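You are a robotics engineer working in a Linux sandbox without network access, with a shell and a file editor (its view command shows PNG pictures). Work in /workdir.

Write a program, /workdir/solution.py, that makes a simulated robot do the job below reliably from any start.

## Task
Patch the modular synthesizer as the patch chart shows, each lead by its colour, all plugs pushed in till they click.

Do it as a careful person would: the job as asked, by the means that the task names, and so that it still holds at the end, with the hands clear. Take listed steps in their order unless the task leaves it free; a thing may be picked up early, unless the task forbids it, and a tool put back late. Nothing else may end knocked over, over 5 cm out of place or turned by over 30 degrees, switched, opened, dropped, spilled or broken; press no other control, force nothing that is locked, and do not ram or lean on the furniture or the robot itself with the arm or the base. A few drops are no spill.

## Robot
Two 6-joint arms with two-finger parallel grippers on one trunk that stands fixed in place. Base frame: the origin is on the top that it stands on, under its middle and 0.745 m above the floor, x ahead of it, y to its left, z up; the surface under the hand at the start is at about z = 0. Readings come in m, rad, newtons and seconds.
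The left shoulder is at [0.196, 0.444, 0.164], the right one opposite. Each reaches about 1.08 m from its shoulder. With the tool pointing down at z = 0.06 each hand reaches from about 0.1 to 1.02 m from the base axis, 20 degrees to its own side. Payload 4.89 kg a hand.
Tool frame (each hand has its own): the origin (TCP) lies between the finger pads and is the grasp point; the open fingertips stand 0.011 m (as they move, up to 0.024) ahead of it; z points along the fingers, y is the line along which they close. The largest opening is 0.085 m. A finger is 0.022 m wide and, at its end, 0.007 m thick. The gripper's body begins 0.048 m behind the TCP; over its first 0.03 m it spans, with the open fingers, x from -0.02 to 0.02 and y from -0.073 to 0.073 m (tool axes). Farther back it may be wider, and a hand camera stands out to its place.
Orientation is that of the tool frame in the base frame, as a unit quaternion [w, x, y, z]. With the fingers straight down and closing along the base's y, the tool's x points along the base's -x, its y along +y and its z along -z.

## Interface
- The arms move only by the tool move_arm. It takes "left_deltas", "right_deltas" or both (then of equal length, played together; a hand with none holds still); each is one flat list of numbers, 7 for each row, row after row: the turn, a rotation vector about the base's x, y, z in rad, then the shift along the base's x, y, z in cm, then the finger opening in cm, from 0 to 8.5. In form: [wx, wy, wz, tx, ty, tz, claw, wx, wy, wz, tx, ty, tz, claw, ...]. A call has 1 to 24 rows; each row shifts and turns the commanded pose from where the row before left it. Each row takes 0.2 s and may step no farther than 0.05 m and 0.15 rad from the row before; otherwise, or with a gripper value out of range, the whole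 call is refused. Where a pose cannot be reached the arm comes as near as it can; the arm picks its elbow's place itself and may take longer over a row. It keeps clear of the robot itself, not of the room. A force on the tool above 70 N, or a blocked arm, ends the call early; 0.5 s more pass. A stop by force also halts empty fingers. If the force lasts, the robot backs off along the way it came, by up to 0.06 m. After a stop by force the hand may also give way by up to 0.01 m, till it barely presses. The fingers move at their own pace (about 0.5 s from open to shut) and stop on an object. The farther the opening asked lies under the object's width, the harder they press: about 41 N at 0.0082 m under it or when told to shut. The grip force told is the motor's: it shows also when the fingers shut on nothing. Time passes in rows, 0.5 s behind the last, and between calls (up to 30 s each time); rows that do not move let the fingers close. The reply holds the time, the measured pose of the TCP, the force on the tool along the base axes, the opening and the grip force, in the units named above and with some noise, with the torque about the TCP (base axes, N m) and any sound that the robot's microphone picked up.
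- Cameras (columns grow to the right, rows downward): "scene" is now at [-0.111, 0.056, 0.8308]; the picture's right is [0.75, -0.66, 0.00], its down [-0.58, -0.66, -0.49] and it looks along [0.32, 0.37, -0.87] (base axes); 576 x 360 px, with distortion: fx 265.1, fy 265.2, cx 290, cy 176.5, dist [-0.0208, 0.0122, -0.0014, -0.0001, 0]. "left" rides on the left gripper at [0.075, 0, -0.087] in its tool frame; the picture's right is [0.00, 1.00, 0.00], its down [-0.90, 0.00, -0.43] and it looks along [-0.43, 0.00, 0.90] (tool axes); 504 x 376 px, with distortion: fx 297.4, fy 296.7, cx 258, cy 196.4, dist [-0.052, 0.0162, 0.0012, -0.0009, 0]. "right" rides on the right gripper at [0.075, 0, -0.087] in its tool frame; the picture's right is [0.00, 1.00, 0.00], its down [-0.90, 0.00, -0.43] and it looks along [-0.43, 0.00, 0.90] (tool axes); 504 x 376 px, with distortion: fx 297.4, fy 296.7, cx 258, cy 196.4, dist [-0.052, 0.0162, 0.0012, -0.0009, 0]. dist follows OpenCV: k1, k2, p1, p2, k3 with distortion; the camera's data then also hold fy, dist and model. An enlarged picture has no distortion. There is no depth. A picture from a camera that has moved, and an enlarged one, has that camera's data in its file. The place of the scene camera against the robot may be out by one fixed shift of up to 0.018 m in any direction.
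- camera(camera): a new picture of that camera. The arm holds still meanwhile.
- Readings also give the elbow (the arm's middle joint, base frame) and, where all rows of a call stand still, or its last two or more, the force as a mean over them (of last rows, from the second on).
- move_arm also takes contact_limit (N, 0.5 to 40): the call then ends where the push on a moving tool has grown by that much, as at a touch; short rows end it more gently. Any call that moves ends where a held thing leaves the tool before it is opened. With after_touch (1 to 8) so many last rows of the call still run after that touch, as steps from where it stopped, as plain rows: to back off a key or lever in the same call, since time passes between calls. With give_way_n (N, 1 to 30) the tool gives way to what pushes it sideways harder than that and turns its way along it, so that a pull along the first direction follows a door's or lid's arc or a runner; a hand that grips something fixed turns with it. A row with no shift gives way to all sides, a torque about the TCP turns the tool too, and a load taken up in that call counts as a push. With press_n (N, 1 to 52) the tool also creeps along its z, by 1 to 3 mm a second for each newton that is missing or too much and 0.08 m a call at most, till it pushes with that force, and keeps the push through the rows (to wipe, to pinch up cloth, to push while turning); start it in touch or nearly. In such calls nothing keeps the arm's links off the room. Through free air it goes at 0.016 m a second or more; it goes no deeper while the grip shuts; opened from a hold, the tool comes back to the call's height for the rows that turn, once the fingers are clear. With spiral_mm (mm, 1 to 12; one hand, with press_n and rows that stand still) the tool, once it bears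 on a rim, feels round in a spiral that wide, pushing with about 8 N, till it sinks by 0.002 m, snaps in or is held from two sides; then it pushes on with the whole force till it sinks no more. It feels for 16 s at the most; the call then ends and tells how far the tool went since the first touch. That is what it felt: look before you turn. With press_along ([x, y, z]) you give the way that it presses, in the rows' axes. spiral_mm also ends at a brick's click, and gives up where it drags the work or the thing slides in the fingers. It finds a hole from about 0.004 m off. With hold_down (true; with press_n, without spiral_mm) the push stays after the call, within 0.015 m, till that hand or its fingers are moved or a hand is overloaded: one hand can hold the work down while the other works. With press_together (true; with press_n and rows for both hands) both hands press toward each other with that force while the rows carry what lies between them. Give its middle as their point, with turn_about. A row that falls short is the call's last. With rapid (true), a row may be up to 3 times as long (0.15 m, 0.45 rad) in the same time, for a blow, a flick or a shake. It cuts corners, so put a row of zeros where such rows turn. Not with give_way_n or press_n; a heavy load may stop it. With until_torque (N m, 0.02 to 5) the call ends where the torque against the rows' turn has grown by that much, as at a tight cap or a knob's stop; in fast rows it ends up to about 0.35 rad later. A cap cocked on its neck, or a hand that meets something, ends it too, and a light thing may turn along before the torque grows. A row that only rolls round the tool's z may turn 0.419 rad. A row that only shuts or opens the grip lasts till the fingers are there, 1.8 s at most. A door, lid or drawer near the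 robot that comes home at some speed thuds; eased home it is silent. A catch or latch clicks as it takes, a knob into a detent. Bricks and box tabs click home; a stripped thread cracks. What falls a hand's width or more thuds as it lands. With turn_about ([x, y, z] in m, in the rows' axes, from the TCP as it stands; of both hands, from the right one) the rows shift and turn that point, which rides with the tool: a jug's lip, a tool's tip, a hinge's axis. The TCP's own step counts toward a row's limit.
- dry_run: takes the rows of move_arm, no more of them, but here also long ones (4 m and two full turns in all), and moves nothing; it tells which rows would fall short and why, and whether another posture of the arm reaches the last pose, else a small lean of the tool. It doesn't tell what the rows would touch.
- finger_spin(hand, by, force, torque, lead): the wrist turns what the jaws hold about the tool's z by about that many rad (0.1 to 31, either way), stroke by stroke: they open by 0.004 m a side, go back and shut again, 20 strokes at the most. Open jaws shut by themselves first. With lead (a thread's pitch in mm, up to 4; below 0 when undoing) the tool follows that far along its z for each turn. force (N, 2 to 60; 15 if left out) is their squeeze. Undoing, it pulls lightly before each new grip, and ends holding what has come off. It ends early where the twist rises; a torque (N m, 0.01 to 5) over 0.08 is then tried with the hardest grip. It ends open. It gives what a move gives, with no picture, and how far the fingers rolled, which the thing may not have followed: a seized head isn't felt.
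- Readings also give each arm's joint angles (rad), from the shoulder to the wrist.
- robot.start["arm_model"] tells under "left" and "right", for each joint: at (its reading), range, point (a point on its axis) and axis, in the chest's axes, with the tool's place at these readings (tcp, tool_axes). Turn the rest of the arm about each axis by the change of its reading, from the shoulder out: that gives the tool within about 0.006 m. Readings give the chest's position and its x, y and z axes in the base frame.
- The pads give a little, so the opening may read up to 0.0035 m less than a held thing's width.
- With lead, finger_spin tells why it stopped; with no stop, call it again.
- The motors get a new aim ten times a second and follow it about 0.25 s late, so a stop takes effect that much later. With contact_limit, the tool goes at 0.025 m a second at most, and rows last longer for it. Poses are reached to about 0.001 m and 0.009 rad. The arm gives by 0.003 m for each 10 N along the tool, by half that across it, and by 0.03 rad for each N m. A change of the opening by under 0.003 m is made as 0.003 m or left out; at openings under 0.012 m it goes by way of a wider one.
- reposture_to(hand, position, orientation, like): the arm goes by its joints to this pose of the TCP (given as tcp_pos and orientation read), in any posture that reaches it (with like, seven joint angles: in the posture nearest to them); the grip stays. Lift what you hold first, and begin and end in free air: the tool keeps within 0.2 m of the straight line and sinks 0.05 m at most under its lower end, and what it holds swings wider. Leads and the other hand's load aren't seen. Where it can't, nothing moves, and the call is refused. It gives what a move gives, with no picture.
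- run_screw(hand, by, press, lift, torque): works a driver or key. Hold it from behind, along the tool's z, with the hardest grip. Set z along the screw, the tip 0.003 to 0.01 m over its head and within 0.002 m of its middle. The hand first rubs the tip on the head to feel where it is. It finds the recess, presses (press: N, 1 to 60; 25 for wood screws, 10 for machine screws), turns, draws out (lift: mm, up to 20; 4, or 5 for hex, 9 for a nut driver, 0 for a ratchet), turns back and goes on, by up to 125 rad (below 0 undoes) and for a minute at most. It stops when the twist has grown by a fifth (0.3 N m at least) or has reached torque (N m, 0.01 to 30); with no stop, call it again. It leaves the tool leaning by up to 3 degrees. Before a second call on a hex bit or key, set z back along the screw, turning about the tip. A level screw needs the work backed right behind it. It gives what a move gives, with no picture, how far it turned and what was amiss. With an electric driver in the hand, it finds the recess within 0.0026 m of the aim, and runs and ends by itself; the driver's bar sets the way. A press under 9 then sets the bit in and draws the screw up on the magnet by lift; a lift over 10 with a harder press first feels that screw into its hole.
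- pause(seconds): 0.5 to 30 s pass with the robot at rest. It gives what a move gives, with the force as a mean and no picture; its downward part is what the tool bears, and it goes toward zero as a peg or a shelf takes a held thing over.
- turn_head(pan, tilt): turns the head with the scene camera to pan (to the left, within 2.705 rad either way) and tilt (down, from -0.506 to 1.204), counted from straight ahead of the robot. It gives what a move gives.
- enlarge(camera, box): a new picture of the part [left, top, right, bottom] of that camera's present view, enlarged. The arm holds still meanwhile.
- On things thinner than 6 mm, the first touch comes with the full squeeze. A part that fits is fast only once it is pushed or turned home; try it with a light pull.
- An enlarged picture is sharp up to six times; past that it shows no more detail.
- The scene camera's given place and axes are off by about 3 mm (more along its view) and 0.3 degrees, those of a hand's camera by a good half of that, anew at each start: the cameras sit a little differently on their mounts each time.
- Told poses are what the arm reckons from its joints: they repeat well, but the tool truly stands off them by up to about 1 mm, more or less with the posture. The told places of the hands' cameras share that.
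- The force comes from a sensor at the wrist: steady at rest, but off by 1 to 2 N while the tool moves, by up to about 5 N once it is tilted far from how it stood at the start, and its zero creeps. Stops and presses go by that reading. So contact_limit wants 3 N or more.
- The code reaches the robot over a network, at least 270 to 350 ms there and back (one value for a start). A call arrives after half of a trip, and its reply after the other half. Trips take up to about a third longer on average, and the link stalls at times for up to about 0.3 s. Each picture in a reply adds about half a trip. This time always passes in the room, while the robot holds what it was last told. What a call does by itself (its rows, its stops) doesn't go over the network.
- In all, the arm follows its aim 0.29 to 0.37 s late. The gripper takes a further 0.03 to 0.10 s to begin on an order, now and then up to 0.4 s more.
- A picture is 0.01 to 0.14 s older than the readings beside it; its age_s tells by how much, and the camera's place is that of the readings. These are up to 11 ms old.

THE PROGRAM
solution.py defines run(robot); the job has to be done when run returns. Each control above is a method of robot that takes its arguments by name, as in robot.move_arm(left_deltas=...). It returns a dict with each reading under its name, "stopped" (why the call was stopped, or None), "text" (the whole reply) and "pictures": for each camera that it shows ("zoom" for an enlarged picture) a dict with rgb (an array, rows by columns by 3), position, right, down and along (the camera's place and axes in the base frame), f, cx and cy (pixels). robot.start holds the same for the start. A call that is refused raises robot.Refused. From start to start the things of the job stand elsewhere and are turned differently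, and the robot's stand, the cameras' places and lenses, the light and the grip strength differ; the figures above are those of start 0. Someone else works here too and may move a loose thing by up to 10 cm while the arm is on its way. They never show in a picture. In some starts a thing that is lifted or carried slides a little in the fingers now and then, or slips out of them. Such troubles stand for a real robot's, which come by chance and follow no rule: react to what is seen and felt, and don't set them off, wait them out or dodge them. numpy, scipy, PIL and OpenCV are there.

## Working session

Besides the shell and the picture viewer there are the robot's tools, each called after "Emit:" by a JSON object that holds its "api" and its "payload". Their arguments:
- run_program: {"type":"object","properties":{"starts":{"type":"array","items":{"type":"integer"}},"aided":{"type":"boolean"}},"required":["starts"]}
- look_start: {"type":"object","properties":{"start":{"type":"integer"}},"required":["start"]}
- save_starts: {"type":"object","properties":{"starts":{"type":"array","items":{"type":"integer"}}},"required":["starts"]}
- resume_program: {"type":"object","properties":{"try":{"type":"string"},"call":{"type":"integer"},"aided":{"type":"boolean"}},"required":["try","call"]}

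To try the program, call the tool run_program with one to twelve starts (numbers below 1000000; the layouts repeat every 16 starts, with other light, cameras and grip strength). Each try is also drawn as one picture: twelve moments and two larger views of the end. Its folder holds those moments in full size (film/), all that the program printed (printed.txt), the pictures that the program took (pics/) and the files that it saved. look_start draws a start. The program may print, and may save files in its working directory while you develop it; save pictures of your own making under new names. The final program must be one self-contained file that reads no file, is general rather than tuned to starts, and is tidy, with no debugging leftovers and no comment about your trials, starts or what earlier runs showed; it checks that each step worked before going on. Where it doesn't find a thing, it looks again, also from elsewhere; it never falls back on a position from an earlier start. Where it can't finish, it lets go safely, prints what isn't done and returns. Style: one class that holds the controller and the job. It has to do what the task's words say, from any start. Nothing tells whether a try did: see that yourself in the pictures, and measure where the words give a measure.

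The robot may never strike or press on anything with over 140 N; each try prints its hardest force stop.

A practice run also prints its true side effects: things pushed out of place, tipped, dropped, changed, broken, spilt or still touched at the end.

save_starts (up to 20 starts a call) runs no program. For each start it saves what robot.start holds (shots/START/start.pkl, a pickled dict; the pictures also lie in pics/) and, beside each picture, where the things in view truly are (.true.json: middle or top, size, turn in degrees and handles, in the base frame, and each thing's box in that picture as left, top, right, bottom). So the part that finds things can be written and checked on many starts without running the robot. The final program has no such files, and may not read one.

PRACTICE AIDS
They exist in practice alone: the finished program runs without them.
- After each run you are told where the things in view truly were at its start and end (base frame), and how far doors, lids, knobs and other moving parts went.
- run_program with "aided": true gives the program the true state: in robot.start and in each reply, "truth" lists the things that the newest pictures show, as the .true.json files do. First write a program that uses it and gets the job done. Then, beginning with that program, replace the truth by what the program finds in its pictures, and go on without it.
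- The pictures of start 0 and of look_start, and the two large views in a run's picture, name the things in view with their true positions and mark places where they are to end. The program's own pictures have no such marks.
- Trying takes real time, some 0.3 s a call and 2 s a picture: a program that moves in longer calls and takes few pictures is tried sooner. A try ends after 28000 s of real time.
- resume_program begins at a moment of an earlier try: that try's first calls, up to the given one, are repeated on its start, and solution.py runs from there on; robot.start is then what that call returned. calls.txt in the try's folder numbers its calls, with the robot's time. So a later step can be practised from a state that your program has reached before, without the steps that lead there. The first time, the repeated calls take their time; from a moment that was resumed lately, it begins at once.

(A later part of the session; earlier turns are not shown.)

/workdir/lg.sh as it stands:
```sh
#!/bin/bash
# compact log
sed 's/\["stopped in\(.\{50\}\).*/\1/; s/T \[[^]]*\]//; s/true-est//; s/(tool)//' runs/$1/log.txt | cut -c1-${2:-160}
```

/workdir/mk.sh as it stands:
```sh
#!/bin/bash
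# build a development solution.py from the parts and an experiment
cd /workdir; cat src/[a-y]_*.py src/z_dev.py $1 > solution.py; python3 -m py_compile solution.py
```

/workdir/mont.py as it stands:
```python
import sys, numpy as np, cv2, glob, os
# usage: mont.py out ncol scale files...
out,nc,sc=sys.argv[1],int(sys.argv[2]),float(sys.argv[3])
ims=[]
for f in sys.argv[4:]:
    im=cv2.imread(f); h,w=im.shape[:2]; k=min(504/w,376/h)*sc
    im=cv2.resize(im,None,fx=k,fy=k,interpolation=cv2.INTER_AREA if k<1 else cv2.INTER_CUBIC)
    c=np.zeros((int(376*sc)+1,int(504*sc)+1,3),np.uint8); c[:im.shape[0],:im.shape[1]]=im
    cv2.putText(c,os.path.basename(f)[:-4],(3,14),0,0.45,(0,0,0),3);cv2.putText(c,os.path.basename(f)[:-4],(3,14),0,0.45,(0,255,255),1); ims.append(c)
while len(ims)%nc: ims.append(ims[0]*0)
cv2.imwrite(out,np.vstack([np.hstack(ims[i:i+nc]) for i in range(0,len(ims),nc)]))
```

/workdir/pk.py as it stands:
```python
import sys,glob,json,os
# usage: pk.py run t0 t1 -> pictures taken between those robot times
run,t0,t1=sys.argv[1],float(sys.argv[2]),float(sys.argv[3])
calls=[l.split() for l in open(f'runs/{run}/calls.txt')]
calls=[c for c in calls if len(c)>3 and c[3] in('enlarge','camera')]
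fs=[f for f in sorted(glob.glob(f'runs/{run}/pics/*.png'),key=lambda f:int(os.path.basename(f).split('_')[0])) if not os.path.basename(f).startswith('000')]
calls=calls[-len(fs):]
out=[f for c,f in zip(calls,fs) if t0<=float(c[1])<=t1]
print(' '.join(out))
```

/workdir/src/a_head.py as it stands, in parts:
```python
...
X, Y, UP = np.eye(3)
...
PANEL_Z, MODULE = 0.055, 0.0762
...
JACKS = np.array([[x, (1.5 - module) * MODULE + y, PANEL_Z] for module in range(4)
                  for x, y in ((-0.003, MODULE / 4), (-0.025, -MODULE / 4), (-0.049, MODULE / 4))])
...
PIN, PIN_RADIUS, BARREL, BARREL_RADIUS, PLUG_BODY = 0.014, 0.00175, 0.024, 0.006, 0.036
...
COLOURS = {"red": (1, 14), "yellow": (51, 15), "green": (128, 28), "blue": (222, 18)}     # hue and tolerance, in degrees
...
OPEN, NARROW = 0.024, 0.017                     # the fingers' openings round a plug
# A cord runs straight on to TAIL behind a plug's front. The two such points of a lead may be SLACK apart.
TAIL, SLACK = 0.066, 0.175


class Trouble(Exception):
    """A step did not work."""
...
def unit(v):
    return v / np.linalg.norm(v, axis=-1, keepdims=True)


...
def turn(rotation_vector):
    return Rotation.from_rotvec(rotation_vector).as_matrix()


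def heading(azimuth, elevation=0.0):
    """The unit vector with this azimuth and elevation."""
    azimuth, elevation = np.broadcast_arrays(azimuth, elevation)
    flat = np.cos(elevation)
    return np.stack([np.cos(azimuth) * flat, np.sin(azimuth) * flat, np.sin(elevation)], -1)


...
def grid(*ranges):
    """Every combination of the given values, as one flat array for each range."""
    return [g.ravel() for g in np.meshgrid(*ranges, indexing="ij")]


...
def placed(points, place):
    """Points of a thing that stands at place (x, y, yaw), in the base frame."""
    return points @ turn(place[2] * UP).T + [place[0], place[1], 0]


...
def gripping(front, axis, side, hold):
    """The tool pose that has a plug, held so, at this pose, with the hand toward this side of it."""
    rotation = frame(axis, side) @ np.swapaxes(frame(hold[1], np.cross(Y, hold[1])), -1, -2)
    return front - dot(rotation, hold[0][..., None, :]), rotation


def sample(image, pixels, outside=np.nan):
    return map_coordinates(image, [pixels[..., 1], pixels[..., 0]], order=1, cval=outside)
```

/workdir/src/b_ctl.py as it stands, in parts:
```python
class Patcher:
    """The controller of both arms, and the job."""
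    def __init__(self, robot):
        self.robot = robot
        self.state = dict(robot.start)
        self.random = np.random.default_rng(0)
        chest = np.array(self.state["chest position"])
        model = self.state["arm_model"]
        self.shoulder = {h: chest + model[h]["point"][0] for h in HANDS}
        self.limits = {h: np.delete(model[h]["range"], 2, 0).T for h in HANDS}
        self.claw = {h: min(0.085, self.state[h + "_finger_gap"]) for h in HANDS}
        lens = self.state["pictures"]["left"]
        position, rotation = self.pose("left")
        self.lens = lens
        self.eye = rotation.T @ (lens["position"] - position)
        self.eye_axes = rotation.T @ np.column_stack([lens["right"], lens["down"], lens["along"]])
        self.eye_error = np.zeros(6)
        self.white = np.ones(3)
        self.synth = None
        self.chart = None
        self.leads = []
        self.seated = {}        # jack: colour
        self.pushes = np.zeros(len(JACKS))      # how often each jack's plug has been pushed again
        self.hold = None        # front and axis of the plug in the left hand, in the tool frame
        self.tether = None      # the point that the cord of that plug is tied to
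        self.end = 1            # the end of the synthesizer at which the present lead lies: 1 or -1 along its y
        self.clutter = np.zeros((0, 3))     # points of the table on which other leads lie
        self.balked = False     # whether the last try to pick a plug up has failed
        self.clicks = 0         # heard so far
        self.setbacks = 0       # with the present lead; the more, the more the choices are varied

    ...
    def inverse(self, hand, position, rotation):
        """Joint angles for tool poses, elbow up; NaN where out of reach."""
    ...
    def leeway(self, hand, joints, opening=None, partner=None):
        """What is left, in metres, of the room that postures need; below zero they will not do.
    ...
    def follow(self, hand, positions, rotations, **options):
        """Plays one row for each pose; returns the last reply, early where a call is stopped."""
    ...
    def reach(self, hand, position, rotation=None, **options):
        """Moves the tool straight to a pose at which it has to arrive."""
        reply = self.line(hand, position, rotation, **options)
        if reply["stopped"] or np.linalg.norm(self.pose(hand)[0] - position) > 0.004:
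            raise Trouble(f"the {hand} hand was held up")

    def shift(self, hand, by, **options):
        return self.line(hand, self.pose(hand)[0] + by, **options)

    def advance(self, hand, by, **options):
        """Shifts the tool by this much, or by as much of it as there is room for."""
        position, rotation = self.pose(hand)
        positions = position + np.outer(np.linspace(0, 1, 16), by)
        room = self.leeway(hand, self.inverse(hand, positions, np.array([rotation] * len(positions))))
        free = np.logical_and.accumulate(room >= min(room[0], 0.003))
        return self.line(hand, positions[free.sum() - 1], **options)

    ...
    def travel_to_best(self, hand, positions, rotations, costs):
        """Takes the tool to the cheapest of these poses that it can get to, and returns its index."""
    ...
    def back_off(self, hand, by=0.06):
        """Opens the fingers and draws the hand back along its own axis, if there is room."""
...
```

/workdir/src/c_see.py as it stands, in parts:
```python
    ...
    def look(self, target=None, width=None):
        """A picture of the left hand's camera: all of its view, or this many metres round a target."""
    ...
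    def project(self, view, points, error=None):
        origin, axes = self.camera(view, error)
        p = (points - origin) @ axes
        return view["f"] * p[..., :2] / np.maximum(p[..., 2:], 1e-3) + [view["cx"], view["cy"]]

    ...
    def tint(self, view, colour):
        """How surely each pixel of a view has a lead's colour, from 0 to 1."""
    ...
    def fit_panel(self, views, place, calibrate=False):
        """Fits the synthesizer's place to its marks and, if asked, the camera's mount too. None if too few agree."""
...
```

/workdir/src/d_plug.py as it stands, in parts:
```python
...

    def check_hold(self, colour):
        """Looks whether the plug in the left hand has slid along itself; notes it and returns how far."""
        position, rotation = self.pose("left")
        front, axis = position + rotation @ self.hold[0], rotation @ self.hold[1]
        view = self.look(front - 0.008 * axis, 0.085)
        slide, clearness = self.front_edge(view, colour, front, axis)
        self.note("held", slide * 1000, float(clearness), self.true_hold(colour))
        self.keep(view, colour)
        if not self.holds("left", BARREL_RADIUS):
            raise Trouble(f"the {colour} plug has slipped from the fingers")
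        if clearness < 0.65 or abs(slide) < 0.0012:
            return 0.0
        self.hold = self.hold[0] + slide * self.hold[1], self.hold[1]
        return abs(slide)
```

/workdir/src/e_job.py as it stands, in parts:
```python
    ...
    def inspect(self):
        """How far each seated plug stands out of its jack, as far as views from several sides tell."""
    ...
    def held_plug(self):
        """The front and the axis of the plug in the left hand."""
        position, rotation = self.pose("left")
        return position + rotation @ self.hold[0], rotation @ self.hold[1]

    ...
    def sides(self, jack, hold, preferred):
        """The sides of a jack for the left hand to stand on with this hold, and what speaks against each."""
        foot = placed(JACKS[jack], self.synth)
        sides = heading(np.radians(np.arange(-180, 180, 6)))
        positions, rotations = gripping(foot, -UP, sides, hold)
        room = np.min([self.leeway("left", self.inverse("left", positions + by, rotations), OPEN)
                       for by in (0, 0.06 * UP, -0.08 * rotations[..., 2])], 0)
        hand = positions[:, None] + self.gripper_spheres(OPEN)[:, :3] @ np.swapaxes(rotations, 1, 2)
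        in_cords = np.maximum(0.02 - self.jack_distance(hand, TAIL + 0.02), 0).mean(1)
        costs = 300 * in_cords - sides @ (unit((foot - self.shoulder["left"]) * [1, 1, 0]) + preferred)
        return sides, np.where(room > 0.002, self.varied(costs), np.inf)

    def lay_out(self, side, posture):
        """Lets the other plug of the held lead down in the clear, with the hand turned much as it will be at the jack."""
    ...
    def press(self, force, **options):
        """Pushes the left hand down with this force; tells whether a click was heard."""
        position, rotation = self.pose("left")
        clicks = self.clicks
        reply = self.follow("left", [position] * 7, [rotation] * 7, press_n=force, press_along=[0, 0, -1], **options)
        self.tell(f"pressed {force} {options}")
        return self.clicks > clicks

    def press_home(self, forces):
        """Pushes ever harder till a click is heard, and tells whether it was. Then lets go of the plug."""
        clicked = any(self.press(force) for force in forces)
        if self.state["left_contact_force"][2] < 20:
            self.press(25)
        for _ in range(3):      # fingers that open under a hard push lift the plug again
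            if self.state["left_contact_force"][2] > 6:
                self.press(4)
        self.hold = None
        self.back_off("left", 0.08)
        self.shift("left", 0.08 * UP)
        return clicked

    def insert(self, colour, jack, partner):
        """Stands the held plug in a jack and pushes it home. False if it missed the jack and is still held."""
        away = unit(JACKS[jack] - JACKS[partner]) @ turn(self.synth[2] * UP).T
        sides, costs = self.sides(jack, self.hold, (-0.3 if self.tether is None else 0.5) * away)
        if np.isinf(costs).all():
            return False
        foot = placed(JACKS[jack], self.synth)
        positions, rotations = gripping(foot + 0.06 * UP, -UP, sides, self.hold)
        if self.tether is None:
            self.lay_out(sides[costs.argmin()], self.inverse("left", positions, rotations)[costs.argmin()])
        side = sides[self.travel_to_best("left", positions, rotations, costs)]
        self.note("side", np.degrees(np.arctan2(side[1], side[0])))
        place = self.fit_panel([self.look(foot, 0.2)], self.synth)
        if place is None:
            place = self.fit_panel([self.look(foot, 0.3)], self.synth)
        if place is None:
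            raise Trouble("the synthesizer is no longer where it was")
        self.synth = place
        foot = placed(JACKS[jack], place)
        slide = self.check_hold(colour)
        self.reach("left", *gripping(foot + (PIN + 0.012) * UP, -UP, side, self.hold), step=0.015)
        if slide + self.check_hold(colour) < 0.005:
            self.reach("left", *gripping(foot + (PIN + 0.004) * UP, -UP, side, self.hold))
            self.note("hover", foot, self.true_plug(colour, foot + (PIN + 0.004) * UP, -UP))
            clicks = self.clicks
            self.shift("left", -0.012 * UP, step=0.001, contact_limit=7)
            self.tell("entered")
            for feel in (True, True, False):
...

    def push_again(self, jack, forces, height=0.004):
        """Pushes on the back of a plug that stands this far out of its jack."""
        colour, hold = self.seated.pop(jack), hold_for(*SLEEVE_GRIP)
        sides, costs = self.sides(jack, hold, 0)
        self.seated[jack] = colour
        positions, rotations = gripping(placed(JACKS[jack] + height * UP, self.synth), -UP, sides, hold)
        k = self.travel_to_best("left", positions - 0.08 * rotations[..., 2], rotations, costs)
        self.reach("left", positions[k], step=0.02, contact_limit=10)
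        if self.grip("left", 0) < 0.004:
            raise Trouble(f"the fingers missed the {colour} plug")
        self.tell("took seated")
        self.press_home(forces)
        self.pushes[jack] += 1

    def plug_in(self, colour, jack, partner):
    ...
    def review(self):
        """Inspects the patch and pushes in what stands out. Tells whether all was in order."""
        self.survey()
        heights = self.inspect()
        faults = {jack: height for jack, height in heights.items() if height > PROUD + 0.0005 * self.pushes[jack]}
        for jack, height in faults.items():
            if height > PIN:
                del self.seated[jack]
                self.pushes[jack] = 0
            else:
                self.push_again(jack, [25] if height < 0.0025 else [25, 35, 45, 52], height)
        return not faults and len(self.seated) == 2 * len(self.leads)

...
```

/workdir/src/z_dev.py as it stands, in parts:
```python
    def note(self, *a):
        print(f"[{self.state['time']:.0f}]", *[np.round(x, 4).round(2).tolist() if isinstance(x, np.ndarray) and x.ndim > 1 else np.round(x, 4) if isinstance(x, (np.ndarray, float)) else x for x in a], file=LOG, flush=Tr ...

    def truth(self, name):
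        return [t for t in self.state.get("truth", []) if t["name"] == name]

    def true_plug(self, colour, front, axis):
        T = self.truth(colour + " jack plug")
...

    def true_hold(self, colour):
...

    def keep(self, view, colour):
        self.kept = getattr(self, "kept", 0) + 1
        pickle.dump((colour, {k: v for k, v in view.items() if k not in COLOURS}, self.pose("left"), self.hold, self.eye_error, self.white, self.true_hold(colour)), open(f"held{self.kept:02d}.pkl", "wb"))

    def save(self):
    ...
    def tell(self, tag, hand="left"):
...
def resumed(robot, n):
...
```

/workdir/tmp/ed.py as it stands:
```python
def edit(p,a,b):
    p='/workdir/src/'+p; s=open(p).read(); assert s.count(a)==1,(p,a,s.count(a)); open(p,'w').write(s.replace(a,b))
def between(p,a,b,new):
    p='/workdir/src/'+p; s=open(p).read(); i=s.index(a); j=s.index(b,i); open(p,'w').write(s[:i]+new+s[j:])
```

```bash
cd /workdir && ./lg.sh 026_start36 | grep -n -A45 "===== blue 4" | head -80
```

```text
124:[542] ===== blue 4
125-[542] call 314
126-[550] panel [297.3855 373.4747 -63.4969] 12 13 0.229
127-[550] legend [1. 1. 1. 1.]
128-[555] spotted [(0.83, [0.255, 0.131, 0.006])]
129-[561] measured 1.0 [0.2547 0.1266 0.006 ] [ 0.5353 -0.8074 -0.248 ] ('', [0.2, -0.5, 0.3], 'tilt', 76, 76)
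130-[568] pick 0.013 [82.  0.] 0.006 True 1.0 [0.5573 0.0163 0.0105]
131-[575] gripped [0.2496 0.1361 0.0278] F [0.0, 0.0, 0.1]  gap 0.0115 36.7 []
132-[582] vise [0.3  0.29 0.24] [-0.2559 -0.9551  0.1494]
133-[587] held 0.1 0.6475 ('', [0.3, -0.3, 0.9], 'tilt', 99, 98)
134-[593] vise [0.2928 0.2627 0.2436] F [-1.5, -0.8, -1.0]  gap 0.0035 32.0 []
135-[599] in vise 0.7902 [ 0.5876 -0.9835 -0.1568] [0.0783 0.0723 0.    ] ('', [-1.0, -0.6, -0.6], 'tilt', 99, 98)
136-[602] regripped [0.3097 0.3237 0.2414] F [0.1, -0.4, -0.1]  gap 0.0115 37.0 []
137-[606] held 1.0 0.6699 ('', [0.2, 0.4, 0.7], 'tilt', 99, 98)
138-[620] side 48.0
139-[620] panel [297.3993 373.3101 -61.6925] 9 9 0.0781
140-[620] held 0.7 0.7462 ('', [0.3, -0.3, 1.0], 'tilt', 1, 0)
141-[622] held 1.0 0.8169 ('', [0.4, -0.0, 0.7], 'tilt', 1, 0)
142-[624] hover [0.2736 0.3939 0.055 ] ('', [0.4, 0.1, -1.0], 'tilt', 1, 0)
143-[627] entered [0.2786 0.3983 0.1002] F [-1.0, -1.0, 1.5]  gap 0.0119 37.3  row 10 (left hand): the force on the tool changed
144-[640] pressed 12 {'spiral_mm': 4} [0.2762 0.3974 0.0954] F [0.9, 0.2, 0.6]  gap 0.0115 36.9 ['the left tool went since the first touch: [-0.0026, -0.0012, -0.00
145-[643] pressed 20 {} [0.2767 0.3978 0.0944] F [-3.7, -3.0, 20.7]  gap 0.0115 37.1 []
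146-[645] pressed 30 {} [0.2768 0.3981 0.093 ] F [-2.6, -3.4, 29.9]  gap 0.0115 37.1 []
147-[648] pressed 40 {} [0.278  0.399  0.0908] F [-1.7, -3.6, 38.6]  gap 0.0115 36.6 []
148-[650] pressed 4 {} [0.2773 0.3987 0.0909] F [4.7, 2.1, 1.5]  gap 0.0115 36.4 []
149-[672] took seated [0.2796 0.3889 0.1109] F [-0.3, -0.7, -0.3]  gap 0.0066 35.7 []
150-[674] pressed 25 {} [0.2807 0.3888 0.1105] F [-4.0, -1.9, 25.2]  gap 0.0066 36.2 []
151-[677] pressed 35 {} [0.2811 0.3888 0.1104] F [-5.4, -2.0, 34.3]  gap 0.0066 36.2 []
152-[679] pressed 45 {} [0.2815 0.3881 0.1083] F [-5.2, -0.8, 43.1]  gap 0.0073 36.8 []
153-[682] pressed 52 {} [0.2816 0.3878 0.1078] F [-6.4, -3.3, 53.1]  gap 0.0073 37.0 []
154-[684] pressed 4 {} [0.2801 0.3882 0.108 ] F [2.3, -1.7, 2.1]  gap 0.0073 36.5 []
155-[689] ===== green 10
156-[689] call 385
157-[695] panel [297.3558 373.2955 -64.0351] 13 13 0.2998
158-[695] legend [1. 1. 1. 1.]
159-[700] spotted [(0.66, [0.415, -0.004, 0.006]), (0.66, [0.464, 0.015, 0.006])]
160-[706] measured 0.9813 [ 0.4111 -0.005   0.0064] [ 0.3565 -0.9343 -0.0019] ('', [-0.2, -0.3, -0.4], 'tilt', 90, 90)
161-[713] pick 0.013 [90.  0.] 0.0035 True 0.891 [ 0.4852  0.3127 -0.0518]
162-[720] gripped [0.4072 0.0069 0.0273] F [-0.4, 0.3, 1.0]  gap 0.0119 36.9 []
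163-[727] vise [0.3  0.11 0.24] [ 0.     -0.9888  0.1494]
164-[733] held -0.1 0.6377 ('', [0.5, 0.0, -0.0], 'tilt', 99, 98)
165-[738] vise [0.2998 0.082  0.2438] F [-1.0, -1.7, -1.0]  gap 0.0035 31.9 []
166-[745] in vise 0.7323 [ 0.8099 -0.8273 -0.5283] [ 0.0718  0.0614 -0.    ] ('', [-0.7, -1.2, -0.6], 'tilt', 99, 98)
167-[748] regripped [0.3002 0.146  0.2415] F [1.9, -0.2, 0.8]  gap 0.0119 36.2 []
168-[752] held 1.1 0.7059 ('', [0.4, 0.2, 1.0], 'tilt', 99, 98)
169-[763] lay out [ 0.02 -0.3   0.  ] -0.3 0.09
```

```bash
cd /workdir && ./lg.sh 022_start19 | grep -n -A45 "===== yellow 1" | head -70; ls runs/026_start36 runs/026_start36/film
```

```text
49:[224] ===== yellow 1
50-[224] call 137
51-[229] panel [285.8667 422.7484 152.3336] 18 18 0.055
52-[229] legend [1. 1. 1. 1.]
53-[233] spotted [(0.97, [0.334, 0.697, 0.006]), (0.72, [0.381, 0.676, 0.006])]
54-[239] measured 1.0 [0.3332 0.7003 0.0069] [ 0.2358  0.9718 -0.0068] ('', [0.4, 0.4, -1.0], 'tilt', 90, 90)
55-[246] pick [90.  0.] 0.0046 True 1.0 [-0.0631  0.5439 -0.0176]
56-[254] gripped [0.3308 0.688  0.0269] F [-0.2, 0.0, 0.4]  gap 0.0121 37.3 []
57-[266] vise [0.34 0.59 0.21] [ 0.3213 -0.8827  0.3429]
58-[271] held 0.1 0.9622 ('', [0.4, -0.7, 0.2], 'tilt', 111, 110)
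59-[276] vise [0.3483 0.5656 0.2195] F [-1.8, -4.1, 1.4]  gap 0.0035 33.1 []
60-[282] in vise 1.0 [0.8367 0.1035 0.1335] [ 0.1278  3.5426 -0.    ] ('', [0.8, -0.2, -0.4], 'tilt', 111, 114)
61-[285] regripped [0.3276 0.6226 0.2032] F [-1.8, -0.2, -1.3]  gap 0.0121 37.2 []
62-[289] held -0.1 0.9346 ('', [-0.4, -0.2, 0.9], 'tilt', 111, 114)
63-[304] side 48.0
64-[304] panel [285.5612 423.3064 151.7393] 9 10 0.1121
65-[307] held -6.7 0.3757 ('', [-0.6, 0.1, 0.4], 'tilt', 3, 0)
66-[316] vise [0.36 0.56 0.21] [ 0.1717 -0.9737  0.1494]
67-[321] held 7.0 0.8732 ('', [2.7, 0.0, 6.2], 'tilt', 96, 99)
68-[326] vise [0.3667 0.5267 0.2146] F [-3.0, -4.9, 2.0]  gap 0.0035 32.8 []
69-[333] in vise 0.9375 [-0.1122  0.2086 -0.3039] [0.6097 1.5005 0.    ] ('', [0.2, -0.9, 0.2], 'tilt', 99, 100)
70-[336] regripped [0.3553 0.5886 0.2113] F [-2.8, -0.3, -1.8]  gap 0.0121 37.8 []
71-[339] held -0.0 0.9346 ('', [0.5, -0.3, 0.8], 'tilt', 99, 100)
72-[354] side -30.0
73-[354] panel [285.7597 423.6645 151.3939] 6 6 0.038
74-[356] held -0.0 0.8251 ('', [0.4, 0.4, 1.2], 'tilt', 3, 0)
75-[357] hover [0.2467 0.5141 0.055 ] ('', [0.3, -0.1, -1.0], 'tilt', 3, 0)
76-[360] entered [0.2521 0.5107 0.0986] F [-1.1, 0.2, -0.7]  gap 0.0117 37.8  row 12 (left hand): the force on the tool changed
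77-[363] pressed 20 {} [0.2528 0.5109 0.0932] F [-5.5, -2.6, 18.3]  gap 0.0117 37.9 []
78-[365] pressed 30 {} [0.2532 0.5109 0.0918] F [-8.6, -4.3, 29.7]  gap 0.0117 37.8 []
79-[368] pressed 40 {} [0.2535 0.5105 0.0899] F [-9.3, -4.2, 39.1]  gap 0.0117 37.5 []
80-[370] pressed 4 {} [0.2529 0.511  0.0903] F [-2.5, -1.2, 4.1]  gap 0.0117 37.6 []
81-[384] took seated [0.2517 0.5193 0.1108] F [-3.0, -0.4, 2.7]  gap 0.0064 36.5 []
82-[386] pressed 25 {} [0.2525 0.5207 0.1103] F [-4.6, -3.0, 26.0]  gap 0.0064 36.3 []
83-[388] pressed 35 {} [0.2526 0.5211 0.1099] F [-5.4, -4.3, 34.8]  gap 0.0068 36.9 []
84-[391] pressed 45 {} [0.253  0.5215 0.1045] F [-6.1, -1.0, 42.0]  gap 0.0073 38.0 ['heard: snap']
85-[393] pressed 4 {} [0.252  0.5204 0.108 ] F [-2.6, 2.3, 11.0]  gap 0.0073 37.8 []
86-[399] ===== yellow 6
87-[399] call 237
88-[407] panel [285.8838 422.9721 152.1909] 17 17 0.1082
89-[407] legend [1. 1. 1. 1.]
90-[411] spotted [(0.79, [0.193, 0.753, 0.006]), (0.59, [0.274, 0.573, 0.006])]
91-[416] measured 1.0 [0.1919 0.7536 0.0057] [-0.2845  0.9586 -0.0089] ('', [0.0, -0.0, 0.2], 'tilt', 90, 89)
92-[421] pick [90.  0.] 0.0046 True 1.0 [ 0.3078 -0.3034 -0.0161]
93-[428] gripped [0.1961 0.7416 0.0252] F [-0.4, -0.2, 0.6]  gap 0.0117 38.0 []
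94-[440] vise [0.32 0.47 0.24] [ 0.3382 -0.9291  0.1494]
runs/026_start36:
calls.txt
film
film.png
held01.pkl
held02.pkl
held03.pkl
held04.pkl
held05.pkl
held06.pkl
held07.pkl
held08.pkl
held09.pkl
held10.pkl
held11.pkl
held12.pkl
held13.pkl
held14.pkl
held15.pkl
held16.pkl
held17.pkl
held18.pkl
held19.pkl
held20.pkl
held21.pkl
held22.pkl
held23.pkl
held24.pkl
held25.pkl
held26.pkl
held27.pkl
held28.pkl
held29.pkl
held30.pkl
held31.pkl
held32.pkl
log.txt
pics
printed.txt
solution.py
state140.pkl
state200.pkl
state24.pkl
state255.pkl
state314.pkl
state385.pkl
state444.pkl
state500.pkl
state85.pkl

runs/026_start36/film:
00_0s.png
01_37s.png
02_75s.png
03_112s.png
04_164s.png
05_238s.png
06_300s.png
07_420s.png
08_577s.png
09_719s.png
10_843s.png
11_951s.png
```

```bash
cd /workdir && python3 mont.py tmp/m.png 3 1.0 $(python3 pk.py 026_start36 544 549) $(python3 pk.py 026_start36 618 624) $(python3 pk.py 026_start36 690 694) && python3 pk.py 026_start36 618 624
```

```text
runs/026_start36/pics/406_zoom.png runs/026_start36/pics/407_zoom.png runs/026_start36/pics/409_zoom.png
```

View /workdir/tmp/m.png

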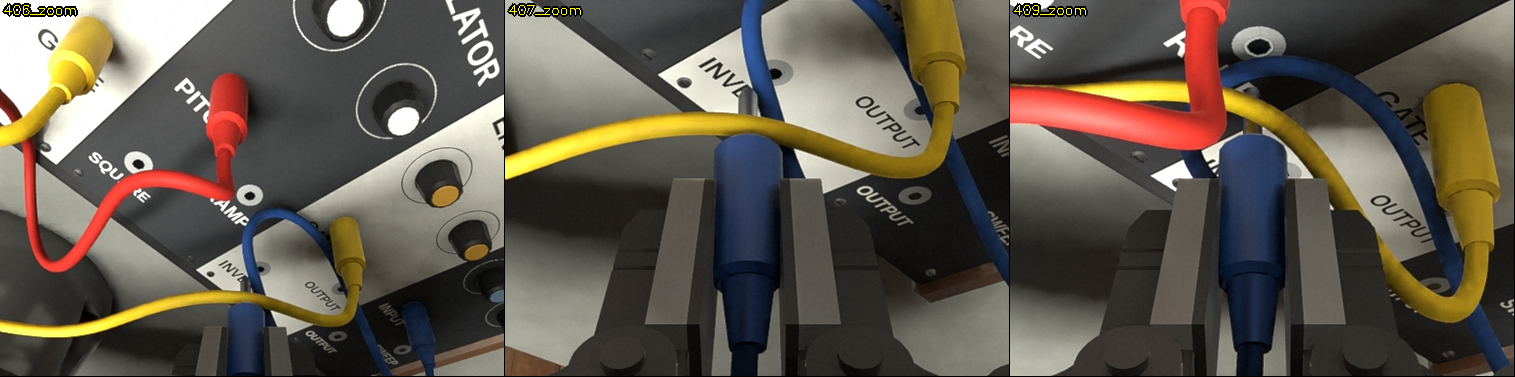

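```bash
cd /workdir && rm -rf tmp/src_026 && cp -r src tmp/src_026 && python3 --version && cat > tmp/e27.py <<'EOF'
exec(open('/workdir/tmp/ed.py').read())
edit('a_head.py', '''TAIL, SLACK = 0.066, 0.175
''', '''TAIL, SLACK = 0.066, 0.175
CORD_RADIUS = 0.0018
OVER_CORDS = 0.115      # the pin of a plug this high over the panel clears the cords' arches
''')
edit('b_ctl.py', '''        self.pushes = np.zeros(len(JACKS))      # how often each jack's plug has been pushed again
''', '''        self.silent = set()     # the jacks whose plugs have not been heard to click
        self.refusals = np.zeros(len(JACKS))    # how often each jack has given no click
        self.pushes = np.zeros(len(JACKS))      # how often each jack's plug has been pushed again
''')
edit('d_plug.py', '''    def check_hold(self, colour):''', '''    def cord_at(self, foot):
        """Whether a cord shows close round a jack. One that is merely in the line of sight looks too thick."""
        view = self.look(foot, 0.06)
        self.keep(view, ("foot", foot))
        ring = self.project(view, foot + 0.0025 * UP + 0.0085 * heading(np.linspace(0, 2 * np.pi, 72, endpoint=False)))
        radius = CORD_RADIUS * view["scale"]
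        disc = cv2.getStructuringElement(cv2.MORPH_ELLIPSE, (2 * int(radius) + 1,) * 2)
        covered = 0
        for colour in COLOURS:
            inside = cv2.distanceTransform((self.tint(view, colour) > 0.5).astype(np.uint8), cv2.DIST_L2, 5) / radius
            thickness = sample(cv2.dilate(inside, disc), ring, 0)[sample(inside, ring, 0) > 0.3]
            covered += ((thickness > 0.6) & (thickness < 1.2)).sum()
            if len(thickness): self.note("   cord", colour, thickness.round(2).tolist())
        self.note("cord at", covered)
        return covered >= 3

    def check_hold(self, colour):''')
edit('e_job.py', '''for by in (0, 0.06 * UP, -0.08 * rotations[..., 2])], 0)''', '''for by in (0, 0.06 * UP, OVER_CORDS * UP, -0.08 * rotations[..., 2])], 0)''')
between('e_job.py', '''    def press_home(self, forces):''', '''    def push_again(''', '''    def press_home(self, forces):
        """Pushes ever harder till a click is heard, and tells whether it was. Then eases off."""
        clicked = any(self.press(force) for force in forces)
        if self.state["left_contact_force"][2] < 20:
            clicked |= self.press(25)
        for _ in range(3):      # fingers that open under a hard push lift the plug again
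            if self.state["left_contact_force"][2] > 6:
                self.press(4)
        return clicked

    def let_go(self):
        """Leaves a plug in its jack."""
        self.hold = None
        self.back_off("left", 0.08)
        self.shift("left", 0.08 * UP)

    def draw_out(self):
        """Lifts the held plug out of its jack, unless the jack holds it. Tells whether it came."""
        self.shift("left", 0.002 * UP)
        came = not any(self.shift("left", 0.009 * UP, step=step, contact_limit=5)["stopped"] for step in (0.0005, 0.002))
        self.tell(f"drawn out {came}")
        return came

    def circle_down(self, foot, side):
        """Lifts the held plug over the cords and brings it down to a jack in circles, which sheds a cord that it meets."""
        self.advance("left", (PANEL_Z + OVER_CORDS - self.held_plug()[0][2]) * UP, step=0.015)
        heights = np.maximum(np.arange(self.held_plug()[0][2] - PANEL_Z, -0.005, -0.0025), PIN + 0.003)
        positions, rotation = gripping(foot + np.outer(heights, UP), -UP, side, self.hold)
        rotations = np.array([rotation] * len(heights))
        swings = 0.012 * heading(np.pi / 4 * np.arange(len(heights)) + self.random.uniform(0, 2 * np.pi))
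        swings[self.leeway("left", self.inverse("left", positions + swings, rotations), NARROW) < 0] = 0
        self.follow("left", positions + swings, rotations, contact_limit=8)
        self.tell(f"circled {np.count_nonzero(swings[:, 0])} of {len(swings)}")

    def enter(self, foot, side):
        """Stands the held plug's pin in a jack, feeling for the hole if need be. Tells whether it went in."""
        self.reach("left", *gripping(foot + (PIN + 0.004) * UP, -UP, side, self.hold))
        self.note("hover", foot, self.true_plug(self.colour, foot + (PIN + 0.004) * UP, -UP))
        self.shift("left", -0.012 * UP, step=0.001, contact_limit=7)
        self.tell("entered")
        for _ in range(2):
            if self.held_plug()[0][2] > PANEL_Z + PIN - 0.003:
                self.press(12, spiral_mm=4)
        return self.held_plug()[0][2] <= PANEL_Z + PIN - 0.003

    def seat(self, colour, jack, side):
        """Puts the held plug in the jack below it, with no cord caught under it, and lets go. False if it is still held."""
        foot, clicks = placed(JACKS[jack], self.synth), self.clicks
        for repeat in range(3):
            if repeat or self.refusals[jack]:
                self.circle_down(foot, side)
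            if not self.enter(foot, side):
                return False
            if repeat == 2 or self.clicks > clicks or not self.cord_at(foot) or not self.draw_out():
                break
        self.press_home([] if self.clicks > clicks else [20, 30, 40])
        if self.clicks == clicks:
            self.refusals[jack] += 1
            if self.refusals[jack] < 3 and self.draw_out():
                return False
        self.let_go()
        self.seated[jack] = colour
        if self.clicks == clicks:
            self.silent.add(jack)
            self.push_again(jack, [25, 35, 45, 52])
        return True

    def insert(self, colour, jack, partner):
        """Takes the held plug to a jack and plugs it in. False if it is still held."""
        away = unit(JACKS[jack] - JACKS[partner]) @ turn(self.synth[2] * UP).T
        sides, costs = self.sides(jack, self.hold, (-0.3 if self.tether is None else 0.5) * away)
        if np.isinf(costs).all():
            return False
        foot = placed(JACKS[jack], self.synth)
        positions, rotations = gripping(foot + 0.06 * UP, -UP, sides, self.hold)
        if self.tether is None:     # it stays low, so that the lead's other plug stays on the table
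            self.lay_out(sides[costs.argmin()], self.inverse("left", positions, rotations)[costs.argmin()])
            k = self.travel_to_best("left", positions, rotations, costs)
        else:
            k = self.travel_to_best("left", positions + (OVER_CORDS - 0.06) * UP, rotations, costs)
            self.reach("left", positions[k], step=0.012)
        self.note("side", np.degrees(np.arctan2(sides[k][1], sides[k][0])))
        place = self.fit_panel([self.look(foot, 0.2)], self.synth)
        if place is None:
            place = self.fit_panel([self.look(foot, 0.3)], self.synth)
        if place is None:
            raise Trouble("the synthesizer is no longer where it was")
        self.synth = place
        slide = self.check_hold(colour)
        self.reach("left", *gripping(placed(JACKS[jack] + (PIN + 0.012) * UP, place), -UP, sides[k], self.hold), step=0.015)
        self.save()
        if slide + self.check_hold(colour) < 0.005 and self.seat(colour, jack, sides[k]):
            return True
        self.shift("left", 0.05 * UP, step=0.01)
        return False

''')
edit('e_job.py', '''        self.press_home(forces)
        self.pushes[jack] += 1
''', '''        if self.press_home(forces):
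            self.silent.discard(jack)
        self.let_go()
        self.pushes[jack] += 1
''')
edit('e_job.py', '''        heights = self.inspect()
''', '''        heights = dict.fromkeys(self.silent, 0.004) | self.inspect()
''')
edit('e_job.py', '''                del self.seated[jack]
''', '''                del self.seated[jack]
                self.silent.discard(jack)
''')
edit('z_dev.py', '''    def truth(self, name):''', '''    @property
    def colour(self):
        p = self.held_plug()[0]
        T = [t for t in self.state.get("truth", []) if t["name"].endswith(" jack plug")]
        return min(T, key=lambda t: np.linalg.norm(t["centre"] - p))["name"].split()[0] if T else "red"

    def truth(self, name):''')
edit('z_dev.py', '''self.true_hold(colour)), open''', '''self.true_hold(colour) if isinstance(colour, str) else None), open''')
EOF
python3 tmp/e27.py && ./mk.sh exp5.py && grep -n "^3[5-9][0-9] \|^ *3[5-9][0-9] " runs/026_start36/calls.txt | cut -c1-150 | head -40
```

```text
Python 3.13.15
350:350 602.1 s move_arm
351:351 603.5 s move_arm
352:352 605.5 s move_arm
353:353 605.9 s enlarge
354:354 606.4 s dry_run
355:355 611.4 s move_arm
356:356 611.8 s dry_run
357:357 617.6 s move_arm
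358:358 619.6 s move_arm
359:359 620.0 s enlarge
360:360 620.7 s enlarge
361:361 622.5 s move_arm
362:362 622.8 s enlarge
363:363 624.2 s move_arm
364:364 627.0 s move_arm
365:365 640.5 s move_arm
366:366 642.9 s move_arm
367:367 645.3 s move_arm
368:368 647.7 s move_arm
369:369 650.1 s move_arm
370:370 652.0 s move_arm
371:371 654.2 s move_arm
372:372 655.8 s move_arm
373:373 656.2 s dry_run
374:374 662.0 s move_arm
375:375 666.2 s move_arm
376:376 670.5 s move_arm
377:377 671.9 s move_arm
378:378 674.3 s move_arm
379:379 676.7 s move_arm
380:380 679.1 s move_arm
381:381 681.5 s move_arm
382:382 684.0 s move_arm
383:383 685.4 s move_arm
384:384 687.6 s move_arm
385:385 689.2 s move_arm
386:386 689.6 s dry_run
387:387 694.9 s move_arm
388:388 695.2 s enlarge
389:389 696.1 s enlarge
```

Emit:
{"api": "save_starts", "payload": {"starts": [36]}}

```text
shots/36: start.pkl, pics/000_scene.true.json, pics/000_right.true.json, pics/000_left.true.json
```

```bash
cd /workdir && python3 - <<'EOF'
exec(open('/workdir/tmp/ed.py').read())
edit('e_job.py', 'dict.fromkeys(self.silent, 0.004) | self.inspect()', '{**dict.fromkeys(self.silent, 0.004), **self.inspect()}')
import pickle,glob
for f in sorted(glob.glob('runs/026_start36/held*.pkl'))[19:26]:
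    c,v,p,h,e,w,t=pickle.load(open(f,'rb')); print(f,c,p[0],h)
EOF
cat > exp9.py <<'EOF'
def run(robot):
    c=resumed(robot,36); c.__dict__.update(pickle.load(open('/workdir/runs/026_start36/state314.pkl','rb')))
    c.save=lambda:None
    c.synth=np.array([297.3993,373.3101,-61.6925])/1000
    c.hold=pickle.load(open('/workdir/runs/026_start36/held24.pkl','rb'))[3]
    c.claw={'left':0,'right':OPEN}; c.end=-1
    c.tether=placed(JACKS[9],c.synth)+TAIL*UP
    side=heading(np.radians(48))
    print(c.seat('blue',4,side))
    print(c.inspect())
EOF
./mk.sh exp9.py
```

```text
runs/026_start36/held20.pkl blue [0.2951 0.2766 0.1157] (array([ 0.00751219, -0.        ,  0.03408154]), array([ 0.42314338, -0.        ,  0.90606274]))
runs/026_start36/held21.pkl blue [0.3049 0.3075 0.2552] (array([0.01287348, 0.        , 0.02030925]), array([0.99026807, 0.        , 0.1391731 ]))
runs/026_start36/held22.pkl blue [0.3099 0.3236 0.2414] (array([ 0.00816278, -0.        ,  0.03377475]), array([ 0.4227182 , -0.        ,  0.90626118]))
runs/026_start36/held23.pkl blue [0.2779 0.3989 0.1491] (array([ 0.00816278, -0.        ,  0.03377475]), array([ 0.4227182 , -0.        ,  0.90626118]))
runs/026_start36/held24.pkl blue [0.2776 0.3991 0.1158] (array([ 0.00816278, -0.        ,  0.03377475]), array([ 0.4227182 , -0.        ,  0.90626118]))
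runs/026_start36/held25.pkl green [0.3    0.1265 0.2584] (array([0.013, 0.   , 0.021]), array([1., 0., 0.]))
runs/026_start36/held26.pkl green [0.3002 0.1459 0.2414] (array([ 0.00820302, -0.        ,  0.03379217]), array([ 0.42332641, -0.        ,  0.90597724]))
```

Emit:
{"api": "resume_program", "payload": {"try": "026_start36", "call": 362, "aided": true}}

```text
start 36: the program ran to its end; ended at 749 s after 47 calls; force stops 0; side effects: none; picture: runs/028_start36/film.png
truly, at the start (base frame, m): red synthesizer lead middle [0.22, 0.56, 0.003]; red jack plug middle [0.238, 0.655, 0.006], turned 155.0 degrees; red jack plug middle [0.285, 0.633, 0.006], turned -25.0 degrees; yellow synthesizer lead middle [0.36, 0.607, 0.003]; yellow jack plug middle [0.341, 0.702, 0.006], turned 176.0 degrees; yellow jack plug middle [0.393, 0.698, 0.006], turned 176.0 degrees; green synthesizer lead middle [0.398, 0.101, 0.003]; green jack plug middle [0.407, 0.005, 0.006], turned 20.0 degrees; green jack plug middle [0.456, 0.023, 0.006], turned -158.0 degrees; patch chart middle [0.54, 0.483, 0.133], turned -92.0 degrees; longest diffuser block middle [0.315, -0.175, 0.048], turned -90.0 degrees; modular synthesizer middle [0.298, 0.373, 0.034], turned -94.0 degrees; medium diffuser block middle [0.39, -0.25, 0.026], turned -90.0 degrees; long diffuser block middle [0.39, -0.325, 0.037], turned -90.0 degrees
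truly, at the end (base frame, m): red synthesizer lead middle [0.259, 0.46, 0.09]; red jack plug middle [0.303, 0.506, 0.066], turned 179.0 degrees; yellow synthesizer lead middle [0.246, 0.424, 0.082]; yellow jack plug middle [0.279, 0.469, 0.066], turned 142.0 degrees; yellow jack plug middle [0.293, 0.354, 0.066], turned 103.0 degrees; blue synthesizer lead middle [0.294, 0.353, 0.091]; blue jack plug middle [0.288, 0.278, 0.066], turned -22.0 degrees; green synthesizer lead middle [0.398, 0.101, 0.003]; green jack plug middle [0.407, 0.005, 0.006], turned 20.0 degrees; green jack plug middle [0.456, 0.023, 0.006], turned -158.0 degrees; modular synthesizer middle [0.298, 0.373, 0.034], turned -94.0 degrees; patch chart middle [0.54, 0.483, 0.133], turned -92.0 degrees; longest diffuser block middle [0.315, -0.175, 0.048], turned -90.0 degrees; medium diffuser block middle [0.39, -0.25, 0.026], turned -90.0 degrees; long diffuser block middle [0.39, -0.325, 0.037], turned -90.0 degrees; medium diffuser block middle [0.315, -0.25, 0.026], turned -90.0 degrees
True
{3: np.float64(-0.0002999999999999132), 1: np.float64(0.0001000000000000844), 4: np.float64(-0.0001999999999999138), 0: np.float64(0.0009000000000000796), 9: np.float64(-0.0006999999999999108), 6: np.float64(0.0007000000000000808)}
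```

```bash
cd /workdir && ./lg.sh 028_start36 260 | head -40; python3 mont.py tmp/m.png 3 1.0 $(ls runs/028_start36/pics/*zoom.png | head -6)
```

```text
[624] hover [0.2736 0.3939 0.055 ] ('', [0.4, 0.1, -1.0], 'tilt', 1, 0)
[627] entered [0.2788 0.3986 0.0999] F [-1.0, -0.7, 0.8]  gap 0.0119 36.7  row 10 (left hand): the force on the tool changed
[627]    cord red [1.42, 1.57, 1.66, 1.7, 1.74, 1.72, 1.64, 1.5]
[627]    cord yellow [1.21, 1.21, 1.21, 1.21, 1.21, 1.21]
[627]    cord blue [0.94, 0.94, 0.94, 0.94, 1.44, 1.59, 1.74, 1.87, 1.98, 2.07, 2.08, 1.99, 1.89, 1.71, 1.53, 1.32]
[627] cord at 4
[636] drawn out True [0.2786 0.3993 0.1201] F [-0.1, -0.4, -0.4]  gap 0.0115 36.9 []
[660] circled 42 of 48 [0.2667 0.3965 0.1058] F [0.6, -0.3, -0.2]  gap 0.0115 36.6 []
[661] hover [0.2736 0.3939 0.055 ] ('', [0.4, 0.1, -1.0], 'tilt', 1, 0)
[664] entered [0.2782 0.3988 0.1   ] F [0.5, -0.9, 0.2]  gap 0.0115 37.4  row 11 (left hand): the force on the tool changed
[664]    cord red [1.52, 1.68, 1.8, 1.92, 2.0, 2.07, 2.04, 1.92, 1.73, 1.5]
[664]    cord blue [1.21, 1.49, 1.73, 1.9, 2.02, 2.1, 2.1, 2.04, 1.94, 1.8, 1.62, 1.37, 1.19, 1.19, 1.2, 1.2, 1.2, 1.2, 1.2, 1.2, 1.2, 1.2, 1.21, 1.21, 1.21, 1.21, 1.21, 1.21, 1.21]
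[664] cord at 10
[672] drawn out True [0.2777 0.3993 0.1202] F [0.0, -0.1, -0.7]  gap 0.0115 37.1 []
[698] circled 43 of 49 [0.2766 0.4102 0.106 ] F [0.3, 0.0, -0.3]  gap 0.0115 36.6 []
[699] hover [0.2736 0.3939 0.055 ] ('', [0.4, 1.1, -1.0], 'tilt', 1, 0)
[701] entered [0.2782 0.3995 0.1026] F [-0.2, -0.4, 0.8]  gap 0.0115 37.2  row 9 (left hand): the force on the tool changed 
[705] pressed 12 {'spiral_mm': 4} [0.279  0.3993 0.0956] F [0.7, -0.7, 1.2]  gap 0.0115 36.5 ['the left tool went since the first touch: [0.0005, 0.0, -0.007]', 'stopped in row 7 (left hand): it sank and bears again, or is held from two sides; the commanded po
[707] pressed 20 {} [0.2794 0.3994 0.095 ] F [-3.4, -3.3, 17.9]  gap 0.0115 36.8 []
[710] pressed 30 {} [0.2794 0.3997 0.0937] F [-6.0, -4.9, 28.9]  gap 0.0115 36.4 []
[712] pressed 40 {} [0.2793 0.3998 0.0885] F [-6.7, -5.4, 37.6]  gap 0.0115 36.6 ['heard: snap']
[714] pressed 4 {} [0.2791 0.3995 0.0885] F [-1.2, -1.2, 4.5]  gap 0.0115 37.3 []
[728] panel [297.957  372.9276 -63.9762] 11 11 0.1541
[728] inspected 0 [[-0.5, 0.65], [-0.3, 0.62]] ('', [-0.5, -0.2, 0.0], 'tilt', 0, 0)
[728] inspected 3 [[-0.7, 0.66], [-0.4, 0.75]] ('', [-0.6, -0.2, 0.0], 'tilt', 0, 0)
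[728] inspected 1 [[-0.8, 0.67], [-0.2, 0.75]] ('', [-0.1, -0.6, 0.0], 'tilt', 0, 0)
[728] inspected 4 [[-14.0, 0.39], [0.1, 0.82]] ('', [-0.2, 0.5, 0.0], 'tilt', 1, 0)
[732] panel [297.9453 373.0043 -63.8068] 18 19 0.1936
[732] inspected 0 [[-0.4, 0.65], [-0.2, 0.6], [-0.9, 0.81]] ('', [-0.5, -0.3, 0.0], 'tilt', 0, 0)
[732] inspected 3 [[-0.6, 0.66], [-0.3, 0.73], [0.3, 0.81]] ('', [-0.6, -0.2, 0.0], 'tilt', 0, 0)
[732] inspected 1 [[-0.7, 0.67], [-0.1, 0.73], [-0.3, 0.37]] ('', [-0.1, -0.7, 0.0], 'tilt', 0, 0)
[732] inspected 4 [[-14.0, 0.4], [0.2, 0.83], [-13.5, 0.42]] ('', [-0.2, 0.4, 0.0], 'tilt', 1, 0)
[744] panel [297.5377 373.1803 -64.9866] 16 16 0.1314
[744] inspected 6 [[0.1, 0.49], [-0.0, 0.52]] ('', [-0.3, -0.4, 0.0], 'tilt', 0, 0)
[744] inspected 9 [[-0.4, 0.7], [-0.1, 0.87]] ('', [-0.4, -0.3, 0.0], 'tilt', 0, 0)
[749] panel [297.5912 373.1977 -64.6584] 23 23 0.1137
[749] inspected 6 [[0.1, 0.49], [-0.0, 0.51], [-0.7, 0.8]] ('', [-0.4, -0.4, 0.0], 'tilt', 0, 0)
[749] inspected 9 [[-0.3, 0.7], [-0.2, 0.86], [0.7, 0.81]] ('', [-0.4, -0.3, 0.0], 'tilt', 0, 0)
```

View /workdir/tmp/m.png

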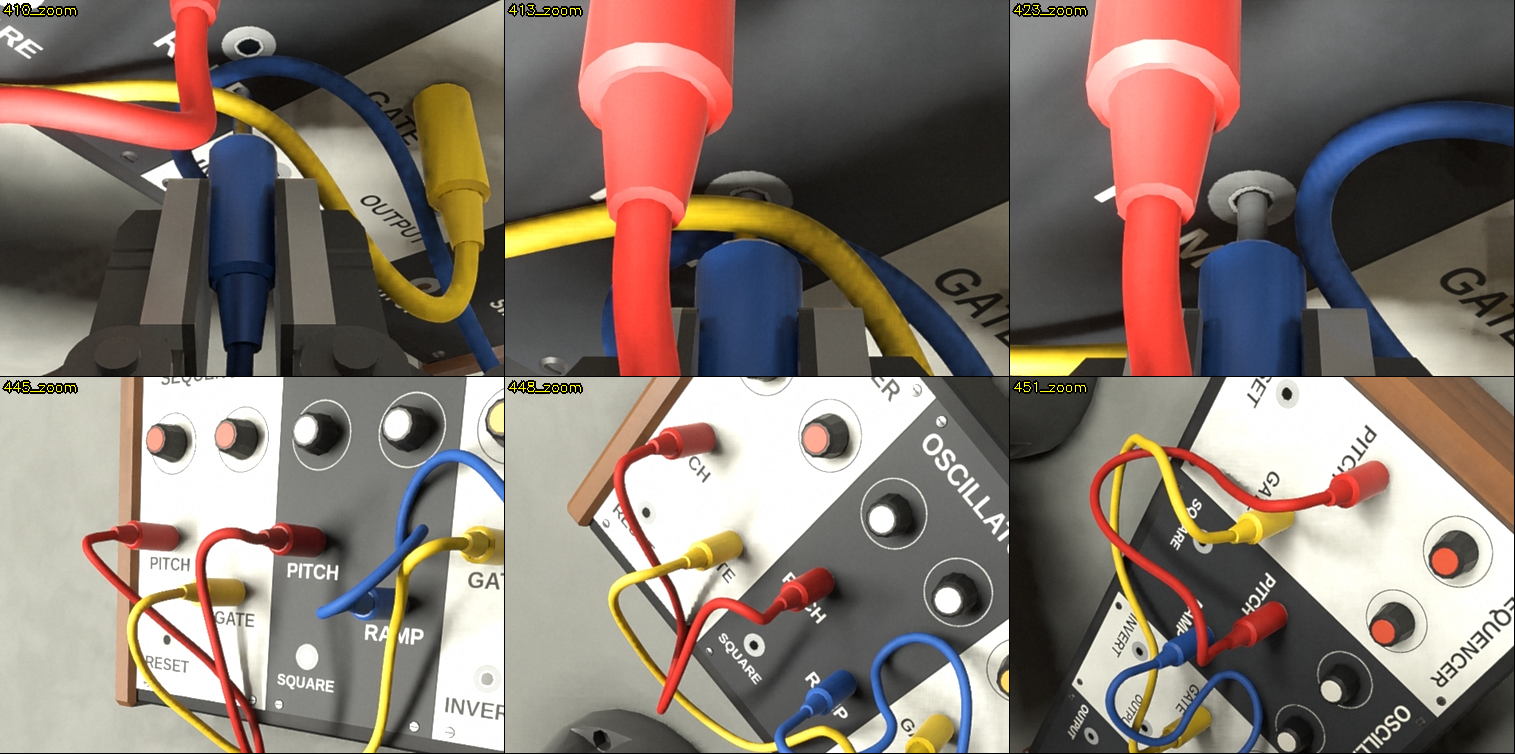

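```bash
cd /workdir && python3 - <<'EOF'
exec(open('/workdir/tmp/ed.py').read())
edit('a_head.py','CORD_RADIUS = 0.0018','CORD_RADIUS = 0.002')
between('d_plug.py','    def cord_at(self, foot):','    def check_hold(','''    def cord_at(self, foot):
        """Whether a cord runs between the held plug and its jack. One that is merely in the line of sight looks too thick."""
        view = self.look(foot, 0.06)
        self.keep(view, ("foot", foot))
        azimuth, height = grid(np.radians(np.arange(0, 360, 5)), np.linspace(0.002, self.held_plug()[0][2] - PANEL_Z - 0.002, 3))
        pixels = self.project(view, foot + 0.0065 * heading(azimuth) + np.outer(height, UP))
        radius = CORD_RADIUS * view["scale"]
        disc = cv2.getStructuringElement(cv2.MORPH_ELLIPSE, (2 * int(radius) + 1,) * 2)
        covered = 0
        for colour in COLOURS:
            inside = cv2.distanceTransform((self.tint(view, colour) > 0.5).astype(np.uint8), cv2.DIST_L2, 5) / radius
            thickness = sample(cv2.dilate(inside, disc), pixels, 0)[sample(inside, pixels, 0) > 0.7]
            covered += (thickness < 1.25).sum()
            if (thickness < 1.6).any(): self.note("   cord", colour, np.sort(thickness[thickness < 1.6])[::3].round(2).tolist())
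        self.note("cord at", covered, self.held_plug()[0][2] - PANEL_Z)
        return covered >= 4

''')
edit('e_job.py','self.refusals[jack] < 3 and','self.refusals[jack] == 1 and')
EOF
cat > tmp/tc.py <<'EOF'
import sys,glob,pickle
src=''.join(open(f).read() for f in sorted(glob.glob('/workdir/src/[a-z]_*.py')))
exec(src)
st=pickle.load(open('/workdir/shots/36/start.pkl','rb'))
class R: start=st
for f in sys.argv[1:]:
    c,v,p,h,e,w,t=pickle.load(open(f,'rb'))
    if isinstance(c,str): continue
    P=Patcher(R); P.hold=h; P.eye_error=e; P.white=w
    P.pose=lambda hand:p; P.look=lambda *a:dict(v); P.keep=lambda *a:None
    print(f,P.cord_at(c[1]))
EOF
python3 tmp/tc.py runs/028_start36/held*.pkl; ./mk.sh exp5.py
```

```text
[0]    cord yellow [1.09, 1.1, 1.1, 1.1, 1.1, 1.14, 1.15, 1.15]
[0]    cord blue [0.85]
[0] cord at 25 0.0109
runs/028_start36/held01.pkl True
[0] cord at 0 0.0109
runs/028_start36/held02.pkl False
```

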